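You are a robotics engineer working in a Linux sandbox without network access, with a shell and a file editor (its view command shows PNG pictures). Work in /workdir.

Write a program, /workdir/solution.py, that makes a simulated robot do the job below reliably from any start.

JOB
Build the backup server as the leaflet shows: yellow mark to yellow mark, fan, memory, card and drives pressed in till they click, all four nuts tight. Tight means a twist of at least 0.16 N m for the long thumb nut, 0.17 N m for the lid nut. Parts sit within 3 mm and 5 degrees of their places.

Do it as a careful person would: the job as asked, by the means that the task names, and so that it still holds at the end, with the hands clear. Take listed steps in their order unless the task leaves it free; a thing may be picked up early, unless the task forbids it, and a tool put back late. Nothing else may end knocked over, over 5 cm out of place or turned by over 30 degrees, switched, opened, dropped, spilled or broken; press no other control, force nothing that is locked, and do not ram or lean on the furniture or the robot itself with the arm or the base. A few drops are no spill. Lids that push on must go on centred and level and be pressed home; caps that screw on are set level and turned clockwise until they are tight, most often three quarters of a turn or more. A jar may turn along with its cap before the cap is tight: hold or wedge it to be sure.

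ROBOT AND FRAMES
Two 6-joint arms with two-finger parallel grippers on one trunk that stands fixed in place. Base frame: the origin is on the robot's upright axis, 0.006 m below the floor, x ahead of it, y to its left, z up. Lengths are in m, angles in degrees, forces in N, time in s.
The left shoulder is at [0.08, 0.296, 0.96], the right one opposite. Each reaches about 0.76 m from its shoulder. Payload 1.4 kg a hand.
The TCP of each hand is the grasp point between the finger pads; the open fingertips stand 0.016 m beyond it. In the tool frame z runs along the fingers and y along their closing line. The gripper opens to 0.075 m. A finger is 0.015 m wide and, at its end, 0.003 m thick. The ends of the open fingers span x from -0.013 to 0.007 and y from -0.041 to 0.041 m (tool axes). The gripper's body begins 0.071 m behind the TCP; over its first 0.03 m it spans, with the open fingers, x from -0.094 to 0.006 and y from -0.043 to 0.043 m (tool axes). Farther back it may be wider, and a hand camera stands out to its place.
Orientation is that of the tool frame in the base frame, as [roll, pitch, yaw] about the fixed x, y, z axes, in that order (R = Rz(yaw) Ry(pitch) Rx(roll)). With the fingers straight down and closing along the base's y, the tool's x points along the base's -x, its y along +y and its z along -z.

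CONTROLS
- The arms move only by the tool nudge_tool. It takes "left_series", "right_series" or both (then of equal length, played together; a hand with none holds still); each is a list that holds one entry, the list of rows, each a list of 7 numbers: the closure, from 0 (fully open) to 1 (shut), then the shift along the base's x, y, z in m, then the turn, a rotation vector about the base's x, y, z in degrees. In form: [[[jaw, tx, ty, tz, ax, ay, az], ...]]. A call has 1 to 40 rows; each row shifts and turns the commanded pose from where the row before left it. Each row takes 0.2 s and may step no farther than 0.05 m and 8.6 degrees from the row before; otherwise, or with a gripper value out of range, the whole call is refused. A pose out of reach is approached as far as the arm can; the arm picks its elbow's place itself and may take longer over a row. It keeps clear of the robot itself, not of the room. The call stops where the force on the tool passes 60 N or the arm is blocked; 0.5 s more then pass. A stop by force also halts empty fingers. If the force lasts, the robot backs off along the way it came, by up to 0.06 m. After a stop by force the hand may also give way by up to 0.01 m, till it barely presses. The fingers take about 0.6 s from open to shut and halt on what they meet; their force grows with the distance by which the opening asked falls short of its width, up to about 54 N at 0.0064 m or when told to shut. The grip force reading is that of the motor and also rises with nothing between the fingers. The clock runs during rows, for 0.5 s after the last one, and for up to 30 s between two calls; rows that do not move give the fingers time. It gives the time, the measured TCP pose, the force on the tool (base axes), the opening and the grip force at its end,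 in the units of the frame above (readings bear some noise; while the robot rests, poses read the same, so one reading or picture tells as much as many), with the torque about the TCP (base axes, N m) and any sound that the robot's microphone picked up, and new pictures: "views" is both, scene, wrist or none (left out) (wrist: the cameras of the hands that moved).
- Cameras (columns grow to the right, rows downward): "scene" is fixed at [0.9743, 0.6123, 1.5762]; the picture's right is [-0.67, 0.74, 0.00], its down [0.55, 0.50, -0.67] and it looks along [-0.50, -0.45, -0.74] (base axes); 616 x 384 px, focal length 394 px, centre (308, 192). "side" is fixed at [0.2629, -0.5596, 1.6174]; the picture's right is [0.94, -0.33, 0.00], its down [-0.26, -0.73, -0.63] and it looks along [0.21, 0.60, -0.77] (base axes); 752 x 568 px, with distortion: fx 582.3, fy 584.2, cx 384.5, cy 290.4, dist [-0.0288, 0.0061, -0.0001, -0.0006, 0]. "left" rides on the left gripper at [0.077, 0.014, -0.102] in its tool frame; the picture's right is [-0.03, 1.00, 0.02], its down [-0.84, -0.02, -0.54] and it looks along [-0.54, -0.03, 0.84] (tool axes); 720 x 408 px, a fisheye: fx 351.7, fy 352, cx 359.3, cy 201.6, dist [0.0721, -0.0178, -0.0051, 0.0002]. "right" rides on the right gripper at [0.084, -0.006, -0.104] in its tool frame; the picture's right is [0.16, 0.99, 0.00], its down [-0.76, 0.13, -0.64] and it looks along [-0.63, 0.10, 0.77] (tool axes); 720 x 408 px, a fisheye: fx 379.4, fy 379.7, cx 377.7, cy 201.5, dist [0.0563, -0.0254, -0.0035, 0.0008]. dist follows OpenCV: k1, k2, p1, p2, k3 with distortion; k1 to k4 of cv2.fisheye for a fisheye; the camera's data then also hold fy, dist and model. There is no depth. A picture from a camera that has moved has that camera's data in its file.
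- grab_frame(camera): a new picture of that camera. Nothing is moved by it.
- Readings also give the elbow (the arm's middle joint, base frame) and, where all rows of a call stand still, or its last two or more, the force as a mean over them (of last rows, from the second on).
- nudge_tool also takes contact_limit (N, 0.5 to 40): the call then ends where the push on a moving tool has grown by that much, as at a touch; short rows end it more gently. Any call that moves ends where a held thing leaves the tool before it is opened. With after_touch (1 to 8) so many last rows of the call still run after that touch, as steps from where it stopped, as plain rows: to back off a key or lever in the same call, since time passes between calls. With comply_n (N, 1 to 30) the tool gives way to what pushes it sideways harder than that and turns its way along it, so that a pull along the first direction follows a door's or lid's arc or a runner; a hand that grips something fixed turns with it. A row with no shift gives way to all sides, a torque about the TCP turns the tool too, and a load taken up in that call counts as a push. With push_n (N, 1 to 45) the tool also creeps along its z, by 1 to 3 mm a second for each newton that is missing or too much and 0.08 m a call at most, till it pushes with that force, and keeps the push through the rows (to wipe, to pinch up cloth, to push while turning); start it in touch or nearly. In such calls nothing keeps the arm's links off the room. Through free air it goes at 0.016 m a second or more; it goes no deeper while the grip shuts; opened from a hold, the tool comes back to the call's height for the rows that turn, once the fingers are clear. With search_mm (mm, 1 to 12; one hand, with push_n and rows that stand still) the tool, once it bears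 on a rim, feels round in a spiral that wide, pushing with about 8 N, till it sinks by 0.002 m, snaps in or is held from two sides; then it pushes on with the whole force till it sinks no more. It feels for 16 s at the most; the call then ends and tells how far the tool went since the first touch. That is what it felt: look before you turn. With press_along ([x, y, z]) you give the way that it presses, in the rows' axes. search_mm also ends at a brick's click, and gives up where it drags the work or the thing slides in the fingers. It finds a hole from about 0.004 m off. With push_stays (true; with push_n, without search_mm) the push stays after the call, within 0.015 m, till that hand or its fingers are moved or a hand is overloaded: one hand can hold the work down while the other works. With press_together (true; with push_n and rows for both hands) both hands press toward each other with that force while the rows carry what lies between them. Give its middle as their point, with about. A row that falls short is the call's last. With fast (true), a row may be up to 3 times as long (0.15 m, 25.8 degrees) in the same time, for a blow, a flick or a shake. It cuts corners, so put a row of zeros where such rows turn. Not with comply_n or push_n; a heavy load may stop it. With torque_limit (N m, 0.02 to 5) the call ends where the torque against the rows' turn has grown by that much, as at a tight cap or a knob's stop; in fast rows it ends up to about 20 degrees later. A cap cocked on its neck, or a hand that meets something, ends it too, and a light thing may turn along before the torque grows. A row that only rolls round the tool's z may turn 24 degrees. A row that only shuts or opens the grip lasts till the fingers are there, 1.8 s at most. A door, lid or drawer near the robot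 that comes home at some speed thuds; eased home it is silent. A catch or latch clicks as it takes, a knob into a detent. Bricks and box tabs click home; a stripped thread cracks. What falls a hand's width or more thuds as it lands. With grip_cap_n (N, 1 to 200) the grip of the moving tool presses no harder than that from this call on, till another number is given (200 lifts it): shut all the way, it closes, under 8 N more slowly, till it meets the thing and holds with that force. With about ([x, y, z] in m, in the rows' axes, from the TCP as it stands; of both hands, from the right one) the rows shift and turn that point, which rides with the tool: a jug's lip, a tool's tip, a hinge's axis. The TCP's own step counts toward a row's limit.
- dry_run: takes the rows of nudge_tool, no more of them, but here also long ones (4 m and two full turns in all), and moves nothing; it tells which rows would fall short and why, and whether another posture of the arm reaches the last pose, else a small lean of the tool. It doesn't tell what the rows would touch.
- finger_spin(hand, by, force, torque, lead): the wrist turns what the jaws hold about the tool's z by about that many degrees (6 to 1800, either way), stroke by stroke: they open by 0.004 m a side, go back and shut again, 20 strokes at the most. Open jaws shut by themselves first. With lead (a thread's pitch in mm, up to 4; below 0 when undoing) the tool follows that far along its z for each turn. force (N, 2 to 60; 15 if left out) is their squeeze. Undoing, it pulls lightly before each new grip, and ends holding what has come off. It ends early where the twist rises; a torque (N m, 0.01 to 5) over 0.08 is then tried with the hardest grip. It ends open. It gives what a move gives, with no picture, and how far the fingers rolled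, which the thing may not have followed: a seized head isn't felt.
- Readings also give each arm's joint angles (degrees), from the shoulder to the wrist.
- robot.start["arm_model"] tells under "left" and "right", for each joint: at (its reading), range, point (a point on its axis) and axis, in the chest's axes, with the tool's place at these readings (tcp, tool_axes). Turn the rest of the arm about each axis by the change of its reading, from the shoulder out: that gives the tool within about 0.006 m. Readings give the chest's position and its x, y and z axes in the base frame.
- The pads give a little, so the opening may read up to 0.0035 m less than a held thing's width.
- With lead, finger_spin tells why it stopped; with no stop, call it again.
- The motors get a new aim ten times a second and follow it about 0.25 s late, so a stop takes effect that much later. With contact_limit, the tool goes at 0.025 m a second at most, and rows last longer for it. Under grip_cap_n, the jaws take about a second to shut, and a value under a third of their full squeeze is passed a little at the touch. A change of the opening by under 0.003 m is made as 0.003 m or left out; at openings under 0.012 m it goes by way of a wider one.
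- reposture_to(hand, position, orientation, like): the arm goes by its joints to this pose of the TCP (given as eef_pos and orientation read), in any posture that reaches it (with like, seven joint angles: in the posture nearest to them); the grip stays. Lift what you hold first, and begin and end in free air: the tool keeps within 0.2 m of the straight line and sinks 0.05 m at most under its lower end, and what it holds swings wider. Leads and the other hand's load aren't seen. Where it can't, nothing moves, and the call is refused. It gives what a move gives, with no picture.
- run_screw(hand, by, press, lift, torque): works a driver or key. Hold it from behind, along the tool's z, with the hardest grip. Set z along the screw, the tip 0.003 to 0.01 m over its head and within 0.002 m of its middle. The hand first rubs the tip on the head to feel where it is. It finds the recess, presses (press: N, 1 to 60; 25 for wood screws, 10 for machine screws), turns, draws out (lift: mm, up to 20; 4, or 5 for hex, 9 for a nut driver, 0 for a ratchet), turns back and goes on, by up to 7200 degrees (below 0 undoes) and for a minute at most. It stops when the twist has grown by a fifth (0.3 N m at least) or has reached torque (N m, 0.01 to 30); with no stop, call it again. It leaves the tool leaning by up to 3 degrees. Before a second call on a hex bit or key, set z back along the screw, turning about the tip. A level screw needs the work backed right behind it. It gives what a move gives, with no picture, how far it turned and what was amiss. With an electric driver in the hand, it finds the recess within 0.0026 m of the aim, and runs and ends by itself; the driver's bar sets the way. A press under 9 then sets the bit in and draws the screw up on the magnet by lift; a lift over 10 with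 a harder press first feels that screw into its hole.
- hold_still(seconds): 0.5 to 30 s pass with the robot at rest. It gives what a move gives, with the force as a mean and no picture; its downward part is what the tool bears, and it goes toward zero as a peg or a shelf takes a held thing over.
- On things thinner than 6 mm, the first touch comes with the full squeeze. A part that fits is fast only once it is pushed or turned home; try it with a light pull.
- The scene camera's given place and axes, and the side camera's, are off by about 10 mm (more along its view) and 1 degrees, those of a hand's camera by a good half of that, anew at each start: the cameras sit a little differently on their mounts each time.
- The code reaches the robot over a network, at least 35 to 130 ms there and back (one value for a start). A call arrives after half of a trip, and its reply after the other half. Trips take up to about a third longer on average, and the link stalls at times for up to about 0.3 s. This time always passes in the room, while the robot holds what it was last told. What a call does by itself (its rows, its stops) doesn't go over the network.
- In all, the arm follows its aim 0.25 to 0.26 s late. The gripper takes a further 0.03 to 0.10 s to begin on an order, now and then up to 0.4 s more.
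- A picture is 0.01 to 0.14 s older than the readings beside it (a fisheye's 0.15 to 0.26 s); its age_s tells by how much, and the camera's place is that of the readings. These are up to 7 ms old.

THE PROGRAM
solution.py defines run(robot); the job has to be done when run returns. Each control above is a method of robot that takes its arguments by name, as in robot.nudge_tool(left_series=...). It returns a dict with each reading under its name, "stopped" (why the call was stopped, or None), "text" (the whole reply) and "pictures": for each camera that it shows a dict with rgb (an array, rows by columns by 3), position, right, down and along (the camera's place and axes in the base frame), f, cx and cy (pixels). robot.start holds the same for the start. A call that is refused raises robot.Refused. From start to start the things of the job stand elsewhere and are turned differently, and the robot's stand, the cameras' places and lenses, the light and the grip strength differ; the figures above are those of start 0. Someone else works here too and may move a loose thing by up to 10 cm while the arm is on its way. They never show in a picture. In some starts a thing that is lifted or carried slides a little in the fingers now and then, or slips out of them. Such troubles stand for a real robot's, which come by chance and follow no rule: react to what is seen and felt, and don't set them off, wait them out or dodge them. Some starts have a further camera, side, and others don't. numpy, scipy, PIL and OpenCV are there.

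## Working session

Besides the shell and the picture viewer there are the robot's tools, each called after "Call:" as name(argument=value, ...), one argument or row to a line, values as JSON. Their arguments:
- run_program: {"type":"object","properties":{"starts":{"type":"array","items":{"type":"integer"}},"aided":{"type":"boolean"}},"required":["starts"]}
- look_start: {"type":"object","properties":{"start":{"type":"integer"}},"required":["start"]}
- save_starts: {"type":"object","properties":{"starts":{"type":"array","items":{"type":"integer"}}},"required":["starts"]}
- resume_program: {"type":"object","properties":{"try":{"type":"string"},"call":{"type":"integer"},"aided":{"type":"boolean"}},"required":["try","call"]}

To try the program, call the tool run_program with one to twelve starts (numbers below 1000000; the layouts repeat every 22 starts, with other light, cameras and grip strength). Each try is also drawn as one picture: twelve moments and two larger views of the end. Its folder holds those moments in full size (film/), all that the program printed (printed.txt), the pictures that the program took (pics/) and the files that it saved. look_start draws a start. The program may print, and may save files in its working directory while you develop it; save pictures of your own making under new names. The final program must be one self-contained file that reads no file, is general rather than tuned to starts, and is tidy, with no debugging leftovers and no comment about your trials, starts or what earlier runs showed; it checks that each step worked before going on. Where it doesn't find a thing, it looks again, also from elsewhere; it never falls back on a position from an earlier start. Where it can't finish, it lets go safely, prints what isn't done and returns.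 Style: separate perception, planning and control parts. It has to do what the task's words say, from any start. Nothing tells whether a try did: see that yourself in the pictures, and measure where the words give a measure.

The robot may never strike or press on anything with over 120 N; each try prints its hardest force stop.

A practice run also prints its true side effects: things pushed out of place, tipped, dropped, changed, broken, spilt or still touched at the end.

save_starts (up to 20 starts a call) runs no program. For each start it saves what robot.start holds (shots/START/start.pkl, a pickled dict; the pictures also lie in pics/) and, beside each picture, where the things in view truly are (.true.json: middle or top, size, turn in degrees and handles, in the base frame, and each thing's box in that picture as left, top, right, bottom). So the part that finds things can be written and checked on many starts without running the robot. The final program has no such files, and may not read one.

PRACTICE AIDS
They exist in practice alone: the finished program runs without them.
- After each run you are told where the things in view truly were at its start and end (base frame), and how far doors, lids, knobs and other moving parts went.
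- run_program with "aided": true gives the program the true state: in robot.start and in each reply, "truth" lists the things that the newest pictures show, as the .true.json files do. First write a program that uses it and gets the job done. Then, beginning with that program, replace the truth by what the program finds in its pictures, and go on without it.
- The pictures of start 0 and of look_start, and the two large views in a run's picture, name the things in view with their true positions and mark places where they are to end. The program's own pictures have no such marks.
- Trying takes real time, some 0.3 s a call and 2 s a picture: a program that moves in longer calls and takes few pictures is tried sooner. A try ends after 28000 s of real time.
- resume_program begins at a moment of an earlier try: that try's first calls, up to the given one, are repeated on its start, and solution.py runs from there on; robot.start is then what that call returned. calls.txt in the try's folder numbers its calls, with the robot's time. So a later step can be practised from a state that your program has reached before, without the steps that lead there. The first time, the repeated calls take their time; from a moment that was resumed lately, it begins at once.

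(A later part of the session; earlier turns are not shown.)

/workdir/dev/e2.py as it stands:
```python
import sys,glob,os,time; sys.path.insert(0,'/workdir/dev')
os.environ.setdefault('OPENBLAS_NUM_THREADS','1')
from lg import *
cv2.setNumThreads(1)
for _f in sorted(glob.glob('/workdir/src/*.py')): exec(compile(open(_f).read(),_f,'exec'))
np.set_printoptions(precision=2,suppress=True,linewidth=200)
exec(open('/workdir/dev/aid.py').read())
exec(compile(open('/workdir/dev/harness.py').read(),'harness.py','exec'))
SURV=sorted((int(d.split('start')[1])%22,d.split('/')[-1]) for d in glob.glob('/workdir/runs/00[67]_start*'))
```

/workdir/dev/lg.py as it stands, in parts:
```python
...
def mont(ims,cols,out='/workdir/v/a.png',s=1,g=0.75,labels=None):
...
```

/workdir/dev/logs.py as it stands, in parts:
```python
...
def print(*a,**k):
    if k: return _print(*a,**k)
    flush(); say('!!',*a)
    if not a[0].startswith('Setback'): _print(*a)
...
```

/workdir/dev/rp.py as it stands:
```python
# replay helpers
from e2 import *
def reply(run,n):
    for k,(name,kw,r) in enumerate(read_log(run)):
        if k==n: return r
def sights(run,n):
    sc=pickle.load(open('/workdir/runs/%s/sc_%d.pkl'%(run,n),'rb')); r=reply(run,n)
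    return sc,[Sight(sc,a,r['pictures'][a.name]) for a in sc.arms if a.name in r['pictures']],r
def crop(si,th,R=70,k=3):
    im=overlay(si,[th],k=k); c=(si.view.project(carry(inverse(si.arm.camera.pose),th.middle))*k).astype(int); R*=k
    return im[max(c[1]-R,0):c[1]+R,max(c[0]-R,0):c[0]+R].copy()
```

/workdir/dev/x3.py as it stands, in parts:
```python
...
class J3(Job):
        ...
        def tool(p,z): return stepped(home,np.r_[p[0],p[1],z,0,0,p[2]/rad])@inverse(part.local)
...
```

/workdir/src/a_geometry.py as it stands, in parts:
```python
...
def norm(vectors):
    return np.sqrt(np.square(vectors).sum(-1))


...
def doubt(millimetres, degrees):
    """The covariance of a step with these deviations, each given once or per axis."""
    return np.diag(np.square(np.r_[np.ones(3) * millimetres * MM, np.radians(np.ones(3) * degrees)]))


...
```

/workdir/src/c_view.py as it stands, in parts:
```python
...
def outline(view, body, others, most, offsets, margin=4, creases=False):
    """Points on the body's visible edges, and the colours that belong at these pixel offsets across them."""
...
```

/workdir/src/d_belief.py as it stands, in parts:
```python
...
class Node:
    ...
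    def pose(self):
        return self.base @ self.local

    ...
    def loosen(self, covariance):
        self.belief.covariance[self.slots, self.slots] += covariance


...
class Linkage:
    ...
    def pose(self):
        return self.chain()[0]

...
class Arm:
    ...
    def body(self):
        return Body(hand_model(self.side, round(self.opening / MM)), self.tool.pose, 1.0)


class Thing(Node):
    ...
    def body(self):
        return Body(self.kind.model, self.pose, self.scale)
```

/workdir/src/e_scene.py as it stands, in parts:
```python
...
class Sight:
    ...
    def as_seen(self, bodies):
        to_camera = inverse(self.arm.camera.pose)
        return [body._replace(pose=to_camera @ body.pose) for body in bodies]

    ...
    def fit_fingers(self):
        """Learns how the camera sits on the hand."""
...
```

View /workdir/v/a.png

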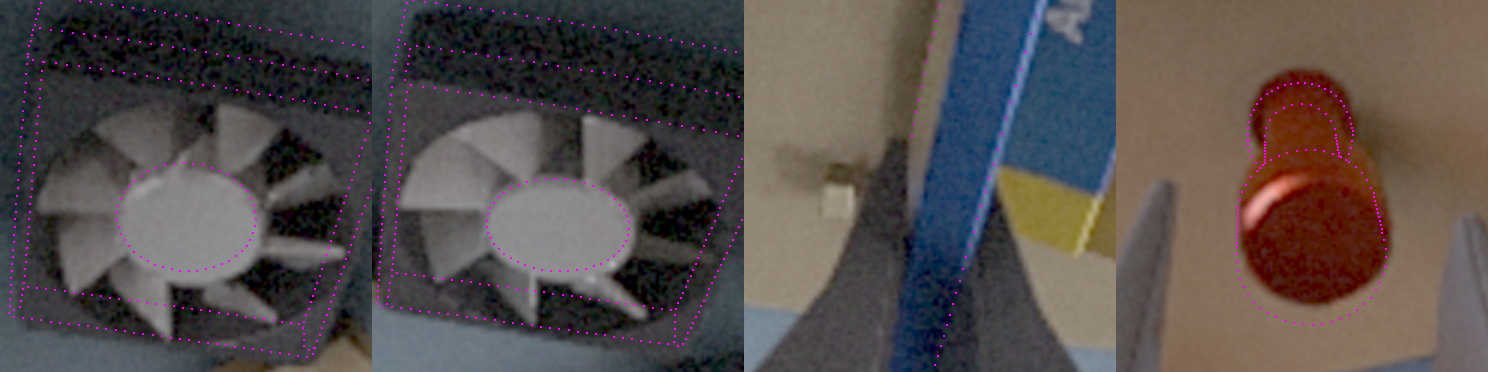

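```bash
cd /workdir/dev; cat ../src/g_survey.py; cat > t8.py <<'E'
from rp import *
ims=[]
for s,n in (62,388),(78,338),(55,93),(47,413),(44,729),(45,24):
    sc,(si,),r=sights('016_start%d'%s,n); h=si.as_seen([si.arm.body()])[0]
    e=outline(si.view,h,[],700,(1.2,2.5)); im=cv2.resize(si.view.rgb,None,fx=2,fy=2,interpolation=cv2.INTER_CUBIC)
    for p in e.pixels: cv2.circle(im,tuple((p*2+.5).round().astype(int).tolist()),0,(255,0,255))
    ims.append(im[200:600,480:1000]); c=si.arm.camera; sd=np.sqrt(np.diag(sc.belief.covariance[c.slots,c.slots]))*1e3
    c.loosen(doubt(3,.5)); f=si.fit_fingers(); print(s,sd[:3].round(1),'%.2f'%f.score,sb(h.pose,f.pose).round(1))
mont(ims,3)
for s,n,k in (47,19,LID_NUT),(53,870,LID_NUT),(78,158,PROCESSOR),(47,673,MEMORY),(47,751,CARD),(62,571,MEMORY),(55,61,LID_NUT),(55,164,PROCESSOR):
    sc,(si,),r=sights('016_start%d'%s,n); th=min((p for p in sc.parts if p.kind is k and p.found),key=lambda p:norm(p.middle-si.arm.tool.pose[:3,3])); print(s,n,'%.2f %.2f'%(si.fit(th).score,si.fit(th,AT_REST).score),end=' | ')
E
rm ../v/a.png; python t8.py
```

```text
# =============================================================================
# Perception: finding the things, first on the charts and then by their edges
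# =============================================================================

class Survey:
    """Pictures of the table from many sides; the last reply must be the robot's latest."""

    def __init__(self, scene, replies):
        self.scene = scene
        self.shots = list(pairs(replies, scene.arms))
        greys = {arm: [] for arm in scene.arms}
        for sight in self.sights():
            fingers = sight.view.covered(sight.as_seen([sight.arm.body()]))[::COARSE, ::COARSE]
            greys[sight.arm].append(tones_of(sight.view)[fingers])
        self.greys = {arm: np.median(np.vstack(tones), axis=0) for arm, tones in greys.items()}
        self.masks = [(sight.view, inverse(sight.arm.camera.pose), sight.view.covered(sight.hands)) for sight in self.sights()]

    def sights(self, indices=None):
        """Takes the arms back, in thought, to each picture in turn."""
        for index in range(len(self.shots)) if indices is None else indices:
            reply, arm = self.shots[index]
            self.scene.read(reply)
            yield Sight(self.scene, arm, reply['pictures'][arm.name])
        self.scene.read(self.shots[-1][0])

    def best_views(self, thing):
        """The pictures that show a thing, those first that show it largest and whole."""
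        points, merits = carry(thing.pose, thing.kind.model.points[:60] * thing.scale), []
        for view, to_camera, hidden in self.masks:
            pixels = view.project(carry(to_camera, points))
            columns, rows = pixels[view.inside(pixels, 8)].astype(int).T
            share = np.sum(~hidden[rows, columns]) / len(points)
            merits.append((share > 0.35) * share ** 2 / norm(carry(to_camera, thing.middle)))
        return np.argsort(merits)[::-1][:np.count_nonzero(merits)]

    def follow(self, thing, pose, leeway, most):
        """Fits a thing to the pictures, from a guess on and the best fits first, and tells how well that went."""
        thing.put(self.scene.table, pose, leeway)
        scores = dict.fromkeys(self.best_views(thing)[:most], 0.0)
        left, bar = list(scores), 0.78
        while left and bar > 0.49:
            for sight, index in zip(self.sights(tuple(left)), tuple(left)):
                fit = sight.fit(thing)
                scores[index] = fit.score * (fit.count > 15 and fit.share > 0.2)
                if scores[index] > bar and sight.take(thing, fit):
                    left.remove(index)
            bar = min(bar - 0.09, max(scores.values()) - 0.01)
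        return sum(sorted(scores.values())[-3:]) / np.clip(np.count_nonzero(list(scores.values())) + 0.4, 1, 3)

    def open_cells(self, *things):
        """The cells of the chart that lie on the table, within reach, and neither under the leaflet nor near these things."""
        scene = self.scene
        cells = (scene.overhang(CHART) < 0) & (norm((abs(CHART) - scene.arms[0].linkage.root)[..., :2]) < 0.78)
        back, aside, _ = np.moveaxis(carry(inverse(scene.leaflet), CHART), -1, 0)
        cells &= (back < 0) | (abs(aside) > 0.2 + back / 2)
        for thing in things:
            cells &= (norm((CHART - thing.middle)[..., :2]) > 0.2) | (not thing.found)
        return cells

    def find_flat(self, top, thing, allowed, leeway, least):
        """Tries a large flat thing where the top view suggests it, and keeps the best if it is good enough."""
        colours, best, where = seen_from_above(thing.kind, thing.scale), least, None
        yaws = range(0, 180, 4) if thing.kind is LID else heading(self.scene.edge[:, 1]) + np.arange(-40, 41, 4)
        for pose in itertools.islice(top.matches(colours, yaws, allowed), 4):
            pose = self.scene.table.pose @ pose @ shift(z=0.006 * (thing.kind is LID))
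            if best < least + 0.25:
                with self.scene.belief.on_trial():
                    score = self.follow(thing, pose, leeway, 5)
                best, where = (score + 0.03, pose) if score > best else (best, where)
        if where is not None:
            self.follow(thing, where, leeway, None)
            top.explain(thing)

    def find_frame(self):
        """Finds the frame in single pictures, as they don't agree before it has shown how the arms truly stand."""
        scene, leeway, greens, trials = self.scene, doubt((12, 12, 0), (0, 0, 3)), [], [(0.55, None)]
        for sight in self.sights():
            sight.fit_fingers()
            greens.append(np.sum((tones_of(sight.view) - self.greys[sight.arm]) @ (0, 1, -0.5) < -0.45))
        if scene.frame.found:
            with scene.belief.on_trial():
                trials.append((self.follow(scene.frame, scene.frame.pose, leeway, 7) + 0.1, scene.frame.pose))
        for index in np.argsort(greens)[:-7:-1]:
            if trials[-1][0] < 0.72:
                matches = TopView(self, [index]).matches(seen_from_above(FRAME, scene.scale), range(0, 360, 4), self.open_cells())
                pose = scene.table.pose @ next(matches)
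                with scene.belief.on_trial():
                    trials.append((self.follow(scene.frame, pose, leeway, 7), pose))
        pose = max(trials, key=lambda trial: trial[0])[1]
        if pose is not None:
            self.follow(scene.frame, pose, leeway, None)

    def find_workplace(self):
        """Finds the table's edge, the leaflet, the lid and the boards round the frame."""
        scene, frame, top = self.scene, self.scene.frame, TopView(self)
        top.explain(frame)
        nearer = norm(CHART) < norm(frame.pose[:2, 3]) - 0.08
        scene.edge = next(top.matches(np.repeat([[WOOD] * 251, [TABLE] * 251], 6, axis=0), np.arange(-60, 60, 0.7), nearer))
        back, aside, _ = np.moveaxis((CHART - frame.middle) @ scene.edge[:3, :3], -1, 0)
        yaws, behind = heading(scene.edge[:, 0]) + np.arange(-24, 25, 3), (back > 0.1) & (abs(aside) < 0.2)
        scene.leaflet = next(top.matches(np.repeat([[TABLE] * 91, [WHITE] * 91], 8, axis=0), yaws, behind))
        self.find_lid(top)
        for board, other in (scene.board, scene.lid), (scene.lid_board, scene.board):
            self.find_flat(top, board, self.open_cells(frame, other) & (scene.overhang(CHART) < -0.1), ON_TABLE, 0.5)

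    def find_lid(self, top):
        self.find_flat(top, self.scene.lid, self.open_cells(), doubt((8, 8, 3), (1.5, 1.5, 3)), 0.7)

    def find_part(self, chart, part):
        """Tries a part at the chart's guesses, and keeps the best if it is good enough."""
        tilt = 1.5 if part.kind.round else 5
        leeway, best, where = doubt((4, 4, 3), (tilt, tilt, 9)), 0.68, None
        for cells in itertools.islice(chart.likely_cells(part.kind), 4):
            for colour_score, pose in chart.guesses(part, cells, 6) if best < 0.85 else []:
                odds = 0.4 * colour_score + 0.04 * (pose[2, 2] - 1) - 0.25 * (pose[2, 2] < -0.5)
                if best < 0.88 + odds and colour_score > 0.08:
                    with self.scene.belief.on_trial():
                        score = self.follow(part, pose, leeway, 3) + odds
                        if score > best and not self.scene.clashes(part):
                            best, where = score, part.pose
        if where is not None:
            self.follow(part, where, leeway / 4, 6)
            chart.explain(part)

    def find_parts(self):
        """Looks for all the small parts whose places aren't known."""
        chart = ColourChart(self, self.open_cells())
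        for part in sorted(self.scene.parts, key=lambda part: (part.kind in (SINK, FAN), -part.kind.model.radius)):
            if not part.found and part.kind is not LID:
                self.find_part(chart, part)

    def load_board(self):
        """Turns the parts board so that its tall racks are by the drives, and lets the parts on it go with it."""
        scene, board = self.scene, self.scene.board
        places = {part: carry(inverse(board.pose), part.middle) for part in scene.parts if part.parent is scene.table}
        if all(part.parent is not board for part in scene.parts) and sum(places[part][1] for part in places if part.kind is DRIVE) < 0:
            board.local = board.local @ turn(Z, 180)
        for part, place in places.items():
            if (abs(place) < PARTS_BOARD.model.corners.max(0) * scene.scale - 0.02)[:2].all():
                part.ride_on(board, doubt(0, 0))

    def find_all(self):
        """Checks that the known things are still there, and looks for the others."""
        scene = self.scene
        self.find_frame()
        if not scene.frame.found:
            return
        if scene.board.found:
            self.follow(scene.board, scene.board.pose, ON_TABLE, 6)
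        else:
            self.find_workplace()
        for part in scene.loose_parts():
            if self.follow(part, part.pose, AT_REST / 9, 5) < 0.55:
                part.parent = None
        if not scene.lid.found:
            self.find_lid(TopView(self))
        self.find_parts()
        if scene.board.found:
            self.load_board()
62 [0.1 0.1 0.1] 0.67 [-0.3 -0.8 -2.1 -0.1  0.1 -0.3]
78 [0.1 0.1 0.1] 0.97 [-0.1  0.   0.1 -0.6  0.  -0. ]
55 [0.1 0.2 0.1] 0.75 [-0.1 -0.1 -1.1 -0.4 -0.1 -0.1]
47 [0.1 0.1 0.1] 0.71 [-0.1 -1.  -1.4 -0.5 -0.1 -0.3]
44 [0.1 0.2 0.1] 0.84 [-0.1  0.  -0.6 -0.6  0.  -0.1]
45 [0.2 0.2 0.2] 0.96 [ 0.1  0.2 -0.4 -0.5 -0.1 -0. ]
47 19 0.00 0.00 | 53 870 0.00 0.03 | 78 158 0.02 0.03 | 47 673 0.30 0.40 | 47 751 0.05 0.02 | 62 571 0.40 0.56 | 55 61 0.23 0.29 | 55 164 0.36 0.31 | 
```

View /workdir/v/a.png

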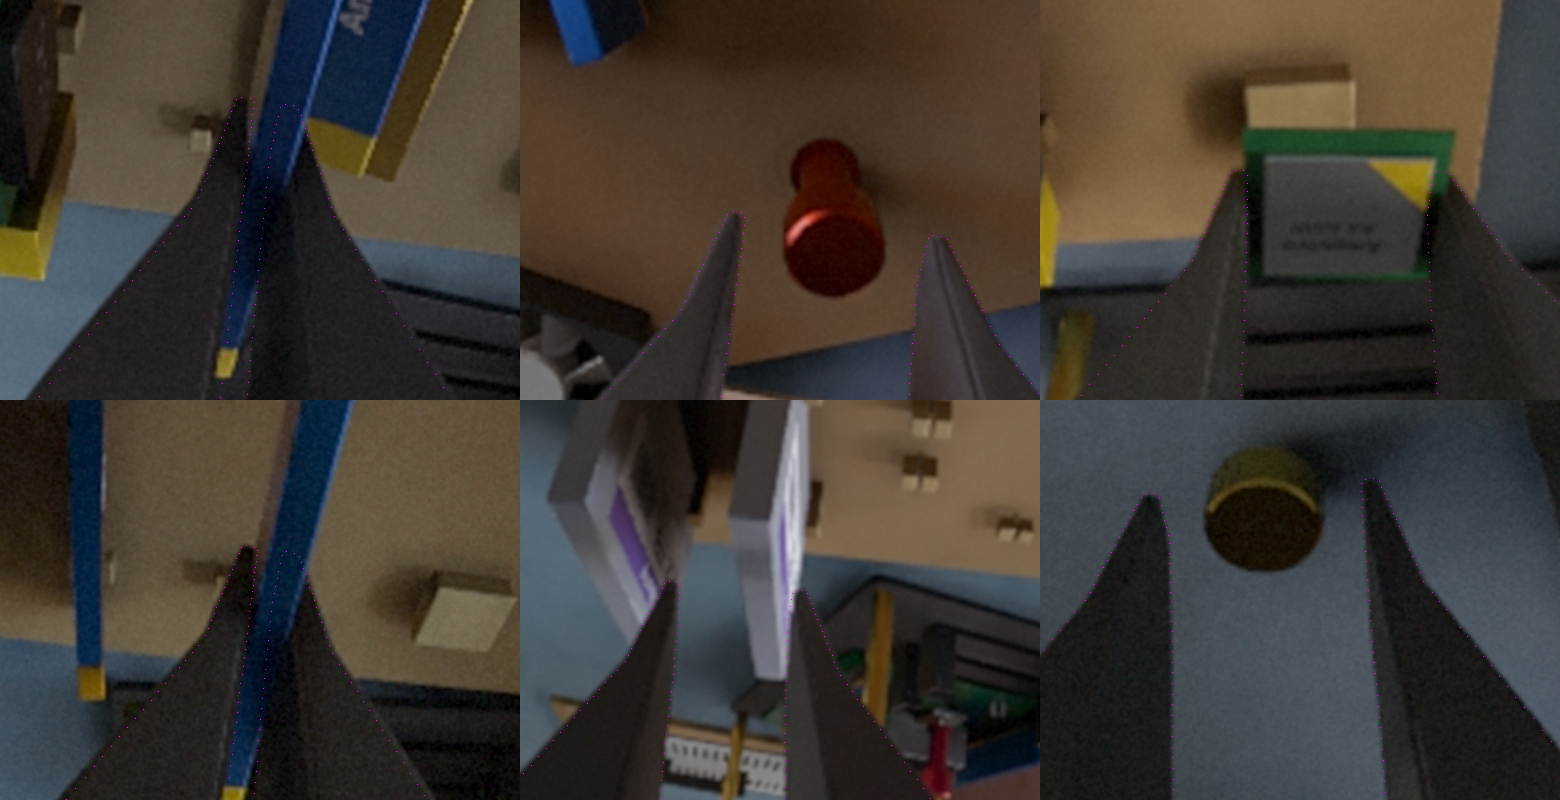

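```bash
cd /workdir; wc -l src/*.py; cat src/a_geometry.py src/b_models.py
```

```text
   235 src/a_geometry.py
   163 src/b_models.py
   213 src/c_view.py
   257 src/d_belief.py
   172 src/e_scene.py
   182 src/f_charts.py
   161 src/g_survey.py
   197 src/h_paths.py
   116 src/i_grasps.py
   172 src/j_itinerary.py
   116 src/k_frame.py
   116 src/l_rig.py
   184 src/m_hands.py
   153 src/o_fitting.py
    73 src/p_nuts.py
   216 src/z_job.py
  2726 total
"""Builds the backup server with two arms, guided by the hand cameras."""

import itertools
import re
from collections import namedtuple
from contextlib import contextmanager, suppress
from functools import cached_property, lru_cache

import cv2
import numpy as np
from scipy.ndimage import map_coordinates
from scipy.spatial import ConvexHull
from scipy.spatial.transform import Rotation

# =============================================================================
# Geometry: poses are 4 x 4 matrices, lengths are in m, angles in degrees
# =============================================================================

MM = 0.001
X, Y, Z = np.eye(3)


def shift(x=0.0, y=0.0, z=0.0):
    pose = np.eye(4)
    pose[:3, 3] = x, y, z
    return pose


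def turn(axis, degrees):
    """The turn about a unit axis by an angle, or by each of many."""
    x, y, z = axis
    skew = np.array([(0, -z, y, 0), (z, 0, -x, 0), (-y, x, 0, 0), (0, 0, 0, 0)])
    angles = np.radians(np.asarray(degrees, float)[..., None, None])
    return np.eye(4) + np.sin(angles) * skew + (1 - np.cos(angles)) * (skew @ skew)


inverse = np.linalg.inv


def carry(pose, points):
    """The points, given in the axes of a pose (or of each of many), in the outer ones."""
    origin = pose[:3, 3] if pose.ndim == 2 else pose[..., None, :3, 3]
    return np.asarray(points) @ pose[..., :3, :3].swapaxes(-1, -2) + origin


def stepped(pose, step):
    """The pose shifted and turned about its own origin by a 6-vector (m, rad; outer axes)."""
    result = pose.copy()
    result[:3, :3] = cv2.Rodrigues(np.array(step[3:6], float))[0] @ pose[:3, :3]
    result[:3, 3] += step[:3]
    return result


def step_between(start, end):
    """The 6-vector that `stepped` needs to get from one pose to the other."""
    m = end[:3, :3] @ start[:3, :3].T
    spin = 0.5 * np.array([m[2, 1] - m[1, 2], m[0, 2] - m[2, 0], m[1, 0] - m[0, 1]])
    if np.trace(m) < 2.99999:
        spin = cv2.Rodrigues(m)[0][:, 0]
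    return np.concatenate([end[:3, 3] - start[:3, 3], spin])


def steps_through(poses):
    return np.array([step_between(a, b) for a, b in zip(poses, poses[1:])])


def between(start, end, count):
    """So many poses in even steps from one pose (left out) to the other."""
    step = step_between(start, end)
    return np.array([stepped(start, step * (k + 1) / count) for k in range(count)])


def turned_about(pose, point, axis, degrees):
    return shift(*point) @ turn(axis, degrees) @ shift(*-np.asarray(point)) @ pose


def norm(vectors):
    return np.sqrt(np.square(vectors).sum(-1))


def unit(vectors):
    return vectors / (norm(vectors)[..., None] + 1e-12)


def heading(vector):
    return np.degrees(np.arctan2(vector[1], vector[0]))


def angle_between(a, b):
    return np.degrees(np.arccos(np.clip(unit(a) @ unit(b), -1, 1)))


def wrapped(degrees):
    return (degrees + 180.0) % 360.0 - 180.0


def lever(offsets):
    """Matrices (3 x 6) that give the shift of points at these offsets from the origin of a step."""
    x, y, z = np.moveaxis(offsets, -1, 0)
    result = np.zeros(x.shape + (3, 6))
    result[..., :3] = np.eye(3)
    for row, column, value in (0, 4, z), (0, 5, -y), (1, 3, -z), (1, 5, x), (2, 3, y), (2, 4, -x):
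        result[..., row, column] = value
    return result


def step_axes(pose):
    """The matrix that turns a step from the pose's axes into the outer ones."""
    return np.kron(np.eye(2), pose[:3, :3])


def doubt(millimetres, degrees):
    """The covariance of a step with these deviations, each given once or per axis."""
    return np.diag(np.square(np.r_[np.ones(3) * millimetres * MM, np.radians(np.ones(3) * degrees)]))


def pairs(*choices):
    return itertools.product(*choices)


def cheapest(options):
    """The option that begins with the least cost."""
    return min(options, key=lambda option: option[0])


def thinned(points, cell):
    return points[np.unique(np.floor(points / cell), axis=0, return_index=True)[1]]


SIDES = (1, -1)


class Solid:
    """A convex body of one colour, given by its corners in mm. A plain one shows no edges."""

    def __init__(self, corners, colour, plain=False, rounding=0.0):
        self.corners = np.array(corners, float) * MM
        self.colour = colour
        self.rounding = rounding * MM
        hull = ConvexHull(self.corners)
        self.planes = hull.equations[np.unique(hull.equations.round(7), axis=0, return_index=True)[1]]
        self.edges = []
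        for face, others in enumerate([] if plain else hull.neighbors):
            for opposite, other in enumerate(others):
                normals = hull.equations[[face, other], :3]
                if face < other and normals[0] @ normals[1] < 0.99999:
                    self.edges.append((self.corners[np.delete(hull.simplices[face], opposite)], normals))


def box(xs, ys, zs, colour, plain=False):
    """A box between the given bounds; a single number stands for that far to both sides."""
    bounds = [(-b, b) if np.isscalar(b) else b for b in (xs, ys, zs)]
    return Solid(list(pairs(*bounds)), colour, plain)


def prism(outline, zs, colour, plain=False, rounding=0.0):
    return Solid([(x, y, z) for z in zs for x, y in outline], colour, plain, rounding)


def cylinder(x, y, radius, zs, colour, plain=False):
    angles = np.linspace(0, 2 * np.pi, 24 if radius > 5 else 12, endpoint=False)
    return prism(list(zip(x + radius * np.cos(angles), y + radius * np.sin(angles))), zs, colour, plain, radius)


class Model:
    """A rigid set of solids, with points strung along its edges."""

    def __init__(self, solids, spacing=2.0):
        self.corners = np.vstack([s.corners for s in solids])
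        self.corners = self.corners[ConvexHull(self.corners).vertices]
        self.low = np.array([s.corners.min(0) for s in solids], np.float32)
        self.high = np.array([s.corners.max(0) for s in solids], np.float32)
        self.rounding = np.array([s.rounding for s in solids], np.float32)
        self.bulky = np.flatnonzero((self.high - self.low).min(1) > 0.5 * MM)
        self.middle = (self.low.min(0) + self.high.max(0)) / 2
        self.radius = norm(self.corners - self.middle).max()
        self.colours = np.array([s.colour for s in solids])
        most = max(len(s.planes) for s in solids)
        self.planes = np.array([np.resize(s.planes, (most, 4)) for s in solids], np.float32)
        rows = []
        for index, solid in enumerate(solids):
            for number, ((a, b), normals) in enumerate(solid.edges):
                count = int(norm(b - a) / (spacing * MM) + 0.8)
                line = 100 * index + (round(normals[:, 2].sum()) if solid.rounding else number)
                rows += [(a + (b - a) * (k + 0.5) / count, unit(b - a), normals, index, line) for k in range(count)]
        order = np.random.default_rng(0).permutation(len(rows))
        self.points, self.tangents, self.normals, self.owners, self.lines = (np.array(c)[order] for c in zip(*rows))

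    def cast(self, origin, rays):
        """How far each ray runs to the first solid it meets (inf: none), and which that is."""
        depth, which = np.full(len(rays), np.inf), np.zeros(len(rays), int)
        origin, rays = origin.astype(np.float32), rays.astype(np.float32)
        slowness = 1 / (rays + np.float32(1e-12))
        enter, leave = np.float32(0), np.float32(np.inf)
        for axis in range(3):
            a = slowness[:, axis, None] * (self.low[:, axis] - origin[axis])
            b = slowness[:, axis, None] * (self.high[:, axis] - origin[axis])
            enter, leave = np.maximum(enter, np.minimum(a, b)), np.minimum(leave, np.maximum(a, b))
        ray, solid = np.nonzero(enter <= leave)
        closing = np.einsum('npk,nk->np', self.planes[solid, :, :3], rays[ray]) + np.float32(1e-12)
        reach = -(self.planes[:, :, :3] @ origin + self.planes[:, :, 3])[solid] / closing
        enter = np.where(closing < 0, reach, 0).max(1)
        hits = np.flatnonzero((enter > 0) & (enter <= np.where(closing > 0, reach, np.inf).min(1)))
        hits = hits[np.argsort(-enter[hits])]
        depth[ray[hits]], which[ray[hits]] = enter[hits], solid[hits]
        return depth, which

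    def distance(self, points, within):
        """How far points lie outside the solids' rounded boxes (below 0: inside), where that is near."""
        order = np.argsort(points[:, 2])
        points = np.asfortranarray(points[order], np.float32)
        result = np.full(len(points), within, np.float32)
        near = ((self.low < points.max(0) + within) & (self.high > points.min(0) - within)).all(1)
        for index in self.bulky[near[self.bulky]]:
            low, high, rounding = self.low[index], self.high[index], self.rounding[index]
            lower = slice(np.searchsorted(points[:, 2], high[2] + np.float32(within)))
            x, y, z = np.maximum(low - points[lower], points[lower] - high).T
            x, y = x + rounding, y + rounding
            flat = np.where((x > 0) & (y > 0), np.hypot(x, y), np.maximum(x, y)) - rounding
            apart = np.where((flat > 0) & (z > 0), np.hypot(flat, z), np.maximum(flat, z))
            result[lower] = np.minimum(result[lower], apart)
        result[order] = result.copy()
        return result

    @cached_property
    def skin(self):
        """Points spread over the surface, the outermost corners among them."""
        cell = min(12 * MM, self.radius / 4)
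        points = [self.points]
        for index in self.bulky[self.rounding[self.bulky] == 0]:
            spans = zip(self.low[index], self.high[index])
            points.append(list(pairs(*(np.linspace(a, b, int((b - a) / cell) + 2) for a, b in spans))))
        points = np.vstack(points)
        points = points[self.distance(points, cell) > -0.5 * MM]
        return np.vstack([self.corners[::1 + len(self.corners) // 32], thinned(points, cell)])


# =============================================================================
# The things of the job: their shapes in mm at the nominal size, and their seats
# =============================================================================

BLACK, GREEN, YELLOW, GOLD, BRASS, STEEL, WHITE, RED, BLUE, PURPLE, GREY, FINGER, WOOD, TABLE, ROOM = range(15)
PALETTE = np.array([
    (30, 30, 32), (15, 75, 40), (170, 150, 25), (130, 105, 35), (100, 75, 20),
    (130, 130, 135), (165, 165, 160), (115, 15, 10), (15, 35, 90), (70, 45, 130),
    (95, 100, 110), (70, 70, 72), (110, 80, 45), (60, 80, 100), (80, 80, 80)], np.float32)

# A place where two fingers can hold a thing: its middle and the width there (mm), the closing line,
# how far the fingertips may reach past the middle (mm, best first), and how much worse than others it is.
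Pinch = namedtuple('Pinch', 'middle width line bites cost', defaults=[0.0])
FACES = np.array([np.eye(4), turn(Y, 90), turn(Y, -90), turn(X, 90), turn(X, -90), turn(X, 180)])


class Kind:
    """A sort of thing: its shape, the turns about z that leave it the same, and where it can be held."""

    def __init__(self, name, solids, twins=(0,), pinches=(), spacing=2.0):
        self.name = name
        self.model = Model(solids, spacing)
        self.twins = np.array([turn(Z, angle) for angle in twins])
        self.round = len(twins) > 4
        self.pinches = [Pinch(*pinch) for pinch in pinches]

    def apart(self, a, b):
        """The angle between two poses of such a thing, taking its twins as the same."""
        if self.round:
            return angle_between(a[:3, 2], b[:3, 2])
        cosines = (np.einsum('ij,nij->n', a[:3, :3], (b @ self.twins)[:, :3, :3]) - 1) / 2
        return np.degrees(np.arccos(np.clip(cosines.max(), -1, 1)))

    @cached_property
    def ways_to_lie(self):
        """The turns with which it can rest on a level top, every 15 degrees."""
        ways = []
        for face, yaw in pairs(FACES, range(0, 360, 15)):
            *base, height = np.ptp(carry(face, self.model.corners), axis=0)
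            way = turn(Z, yaw) @ face
            if (face[2, 2] > 0.9 or height < 4 * min(base)) and all(self.apart(way, known) > 1 for known in ways):
                ways.append(way)
        return ways


def corner_mark(x, y, legs, z):
    return prism([(x, y), (x + legs, y), (x, y + legs)], (z, z + 0.1), YELLOW)


def frame_solids():
    solids = [box(130, 98, (2, 7), BLACK), box((-114, 54), 75, (7, 11.4), BLACK), box((-114, 54), 75, (11.4, 12), GREEN),
              corner_mark(-56, -36, 14.2, 12), box((-42.35, 2.35), 22.35, (12, 18), BLACK),
              box((-36, -4), 16, (18, 18.1), GOLD), box((-107.1, -98.9), 20.3, (12, 19.1), BLACK)]
    for a in SIDES:
        solids += [box((-42.35, 2.35), (a * 19.3, a * 22.35), (18, 19.5), BLACK),
                   box((-20 + a * 19.3, -20 + a * 22.35), 19.3, (18, 19.5), BLACK),
                   cylinder(-20 + a * 44, 0, 4, (12, 22), STEEL), cylinder(-20 + a * 44, 0, 2.5, (22, 37.2), STEEL),
                   box((-86.8, 46.8), (a * 55.9, a * 64.1), (12, 19.1), BLACK),
                   box((-107, -99), (a * 20.3, a * 27.3), (12, 22.1), BLACK if a > 0 else YELLOW)]
    for a, b in pairs(SIDES, SIDES):
        solids += [cylinder(-20 + a * 56, b * 34, 3.9, (12, 19.9), STEEL),
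                   box((-20 + a * 66.8, -20 + a * 73.7), (b * 56, b * 64), (12, 22.1), BLACK if a > 0 else YELLOW),
                   cylinder(a * 120, b * 88, 4.9, (7, 96), BRASS),
                   cylinder(a * 120, b * 88, 2.45, (96, 109.6 if a == b else 103), STEEL)]
    for x, a in pairs((72, 102), SIDES):
        solids.append(box((x - 8, x + 8), (a * 50.5, a * 54), (7, 42), BLACK))
        solids += [box((x + b * 5.1, x + b * 8), (a * 42.2, a * 50.5), (7, 42), BLACK) for b in SIDES]
    return solids


def sink_solids():
    solids = [box(28, 28, (1, 21), STEEL)]
    for a in SIDES:
        solids += [box((a * 28, a * 53.6), 10.9, (1, 4.2), STEEL), cylinder(a * 44, 0, 3, (4.2, 4.3), BLACK),
                   box((a * 25.5, a * 28), 28, (21, 25), STEEL)]
        solids += [box((a * 15.3, a * 25.5), (b * 25.5, b * 28), (21, 25), STEEL) for b in SIDES]
    return solids


def fan_solids():
    solids = [box(24.9, 24.9, (0, 9), BLACK), cylinder(0, 0, 10.2, (14.7, 14.8), WHITE),
              cylinder(0, 0, 10.2, (9, 14.7), WHITE, plain=True)]
    for a in SIDES:
        solids += [box(24.9, (a * 23.3, a * 24.9), (9, 14.7), BLACK), box((a * 23.3, a * 24.9), 23.3, (9, 14.7), BLACK)]
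    return solids


def lid_solids():
    solids = [box(130, 98, (0.9, 4), WHITE), box(45.3, 6.5, (17.8, 30), BLACK)]
    for a in SIDES:
        solids.append(box((a * 34.5, a * 45.3), 5.6, (4, 17.8), BLACK))
        solids += [box((x - 1.75, x + 1.75), (a * 33.2, a * 76.8), (4, 4.1), BLACK, plain=abs(x) < 90) for x in range(-90, 91, 10)]
    return solids


def parts_board_solids():
    solids = [box(120, 150, (0, 8), WOOD), box((-95, -73), (-117, -95), (8, 16), WOOD, plain=True)]
    racks = (-40, 45, 1.2, 6), (0, 45, 1.2, 6), (40, 12, 1.3, 8), (82, 35, 5.4, 20), (124, 35, 5.4, 20)
    for (y, span, gap, height), a, b in pairs(racks, SIDES, SIDES):
        x = -35 + a * span
        solids.append(box((x - 4, x + 4), (y + b * gap, y + b * (gap + 4.3)), (8, 8 + height), WOOD, plain=True))
    return solids


ANY_TURN = range(0, 360, 20)
FRAME = Kind('server frame', frame_solids(), spacing=2.5,
             pinches=[((a * 120, b * 88, 72), 10, turn(Z, yaw)[:3, 0], [10])
                      for a, b, yaw in pairs(SIDES, SIDES, range(0, 180, 30))])
PARTS_BOARD = Kind('parts board', parts_board_solids(), (0, 180), spacing=4)
LID_BOARD = Kind('lid board', [box(110, 160, (0, 8.3), WOOD)], (0, 180), spacing=4)
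PROCESSOR = Kind('processor', [box(18.75, 18.75, (0.8, 2.6), GREEN), box(15, 15, (2.6, 4.3), GREEN),
                               box(15, 15, (4.3, 4.4), WHITE), corner_mark(-15, -15, 12.2, 4.4)],
                 pinches=[((0, 0, 2), 37.5, line, [3]) for line in (X, Y)], spacing=1.5)
SINK = Kind('heat sink', sink_solids(), (0, 180), [((0, 0, 14), 56, Y, [9, 5]), ((0, 0, 16), 56, X, [7], 1),
                                                   *(((a * 42, 0, 2), 22, Y, [1], 4) for a in SIDES)])
THUMB_NUT = Kind('long thumb nut', [cylinder(0, 0, 7.9, (0, 1.9), RED), cylinder(0, 0, 5.3, (1.9, 29), RED),
                                    cylinder(0, 0, 8.9, (29, 41.7), RED)],
                 ANY_TURN, [((0, 0, 35), 18, Y, [7]), ((0, 0, 13), 10.5, Y, [6], 0.5)], spacing=1.2)
FAN = Kind('processor fan', fan_solids(), (0, 90, 180, 270),
           [((x, 0, 9), 50, Y, [5, 2], abs(x) / 8) for x in (0, -16, 16)], spacing=1.5)
MEMORY = Kind('memory module', [box(66.5, 0.75, (0, 9), GOLD), box((-52, 66.3), 3.15, (9, 33), BLUE),
                                box((-66.3, -52), 3.15, (9, 33), YELLOW)],
              pinches=[*(((x, 0, 22), 6.5, Y, [9], abs(x) / 30) for x in (0, -24, 24, -54, 54)), ((0, 0, 16.5), 33, Z, [2], 3)])
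CARD = Kind('network card', [box(0.8, 20, (0, 10.5), GOLD), box(0.8, (-24, 40.1), (10.5, 55.1), GREEN),
                             box(6, (-12, 22), (26.4, 53), BLACK), box(6.9, (-40.1, -24), (16.1, 55), YELLOW)],
            pinches=[((0, 2, 44), 12, X, [11]), ((0, -33, 36), 14, X, [6], 1.5), ((0, -33, 35.5), 39, Z, [4], 2)],
            spacing=1.5)
DRIVE = Kind('backup drive', [box(4.75, 50.2, (0, 70), GREY), box(4.85, 35.2, (27.8, 53.3), WHITE),
                              box(4.85, 35.2, (53.3, 63.1), PURPLE)],
             (0, 180), [((0, y, 58), 9.5, X, [12, 4], abs(y) / 20) for y in (0, -36, 36)])
LID = Kind('server lid', lid_solids(), (0, 180), [((x, 0, 23), 13, Y, [11], abs(x) / 8) for x in (0, -36, 36)], spacing=4)
LID_NUT = Kind('lid nut', [cylinder(0, 0, 7.3, (0, 5), BRASS), cylinder(0, 0, 11, (5, 16.7), BRASS)],
               ANY_TURN, [((0, 0, 11), 22, Y, [6])], spacing=1.2)

# Where a part belongs in the frame (mm); how far above that it can first touch, and below which height it
# has surely entered; whether it clicks; and, where it goes into a slot, the way from its middle to its end.
Seat = namedtuple('Seat', 'kind place depth entered clicks slot', defaults=[False, (0, 0, 0)])
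SEATS = [Seat(PROCESSOR, (-20, 0, 18), 2.5, 5),
         Seat(SINK, (-20, 0, 22.4), 14.5, 10),
         *(Seat(THUMB_NUT, (-20 + a * 44, 0, 26.5), 11, 8.3) for a in SIDES),
         Seat(FAN, (-20, 0, 43.4), 4, 2.8, True),
         *(Seat(MEMORY, (-20, a * 60, 12), 10, 8.7, True, (66.5, 0, 0)) for a in SIDES),
         Seat(CARD, (-103, 0, 12), 10, 8.7, True, (0, 20, 0)),
         *(Seat(DRIVE, (x, 0, 12), 30, 24, True, (0, 50, 0)) for x in (72, 102)),
         Seat(LID, (0, 0, 96), 13, 3),
         *(Seat(LID_NUT, (a * 120, a * 88, 100), 9.6, 7.5) for a in SIDES)]


@lru_cache(maxsize=None)
def hand_model(side, opening):
    """The gripper in the tool's axes, at an opening in mm; the fingers alone show edges."""
    blade = [(5.9, -0.15, 16), (-4.7, -0.15, 16), (5.9, 2.75, 16), (-18.5, 0.35, 3.7),
             (-66.7, 2.8, -55.5), (7.7, 2.8, -55), (7.7, 14.1, -55)]
    rib = [(7.4, 1.7, -15.1), (7.4, 7.75, -15.1), (7.7, 23.5, -53.8), (7.8, 23.5, -61.7),
           (7.8, 3.6, -61.7), (-28.7, 3.6, -61.9), (-28.7, 23.5, -61.9)]
    solids = [Solid([(x, a * (y + opening / 2), z) for x, y, z in corners], FINGER)
              for corners, a in pairs((blade, rib), SIDES)]
    rack = (side * (opening / 2 - 35), side * (opening / 2 + 23))
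    return Model(solids + [box((-14, 8), rack, (-80, -62), FINGER, plain=True),
                           box((-94, 7), 43, (-101, -70), FINGER, plain=True),
                           box((-79, -9), 35, (-270, -101), FINGER, plain=True)])
```

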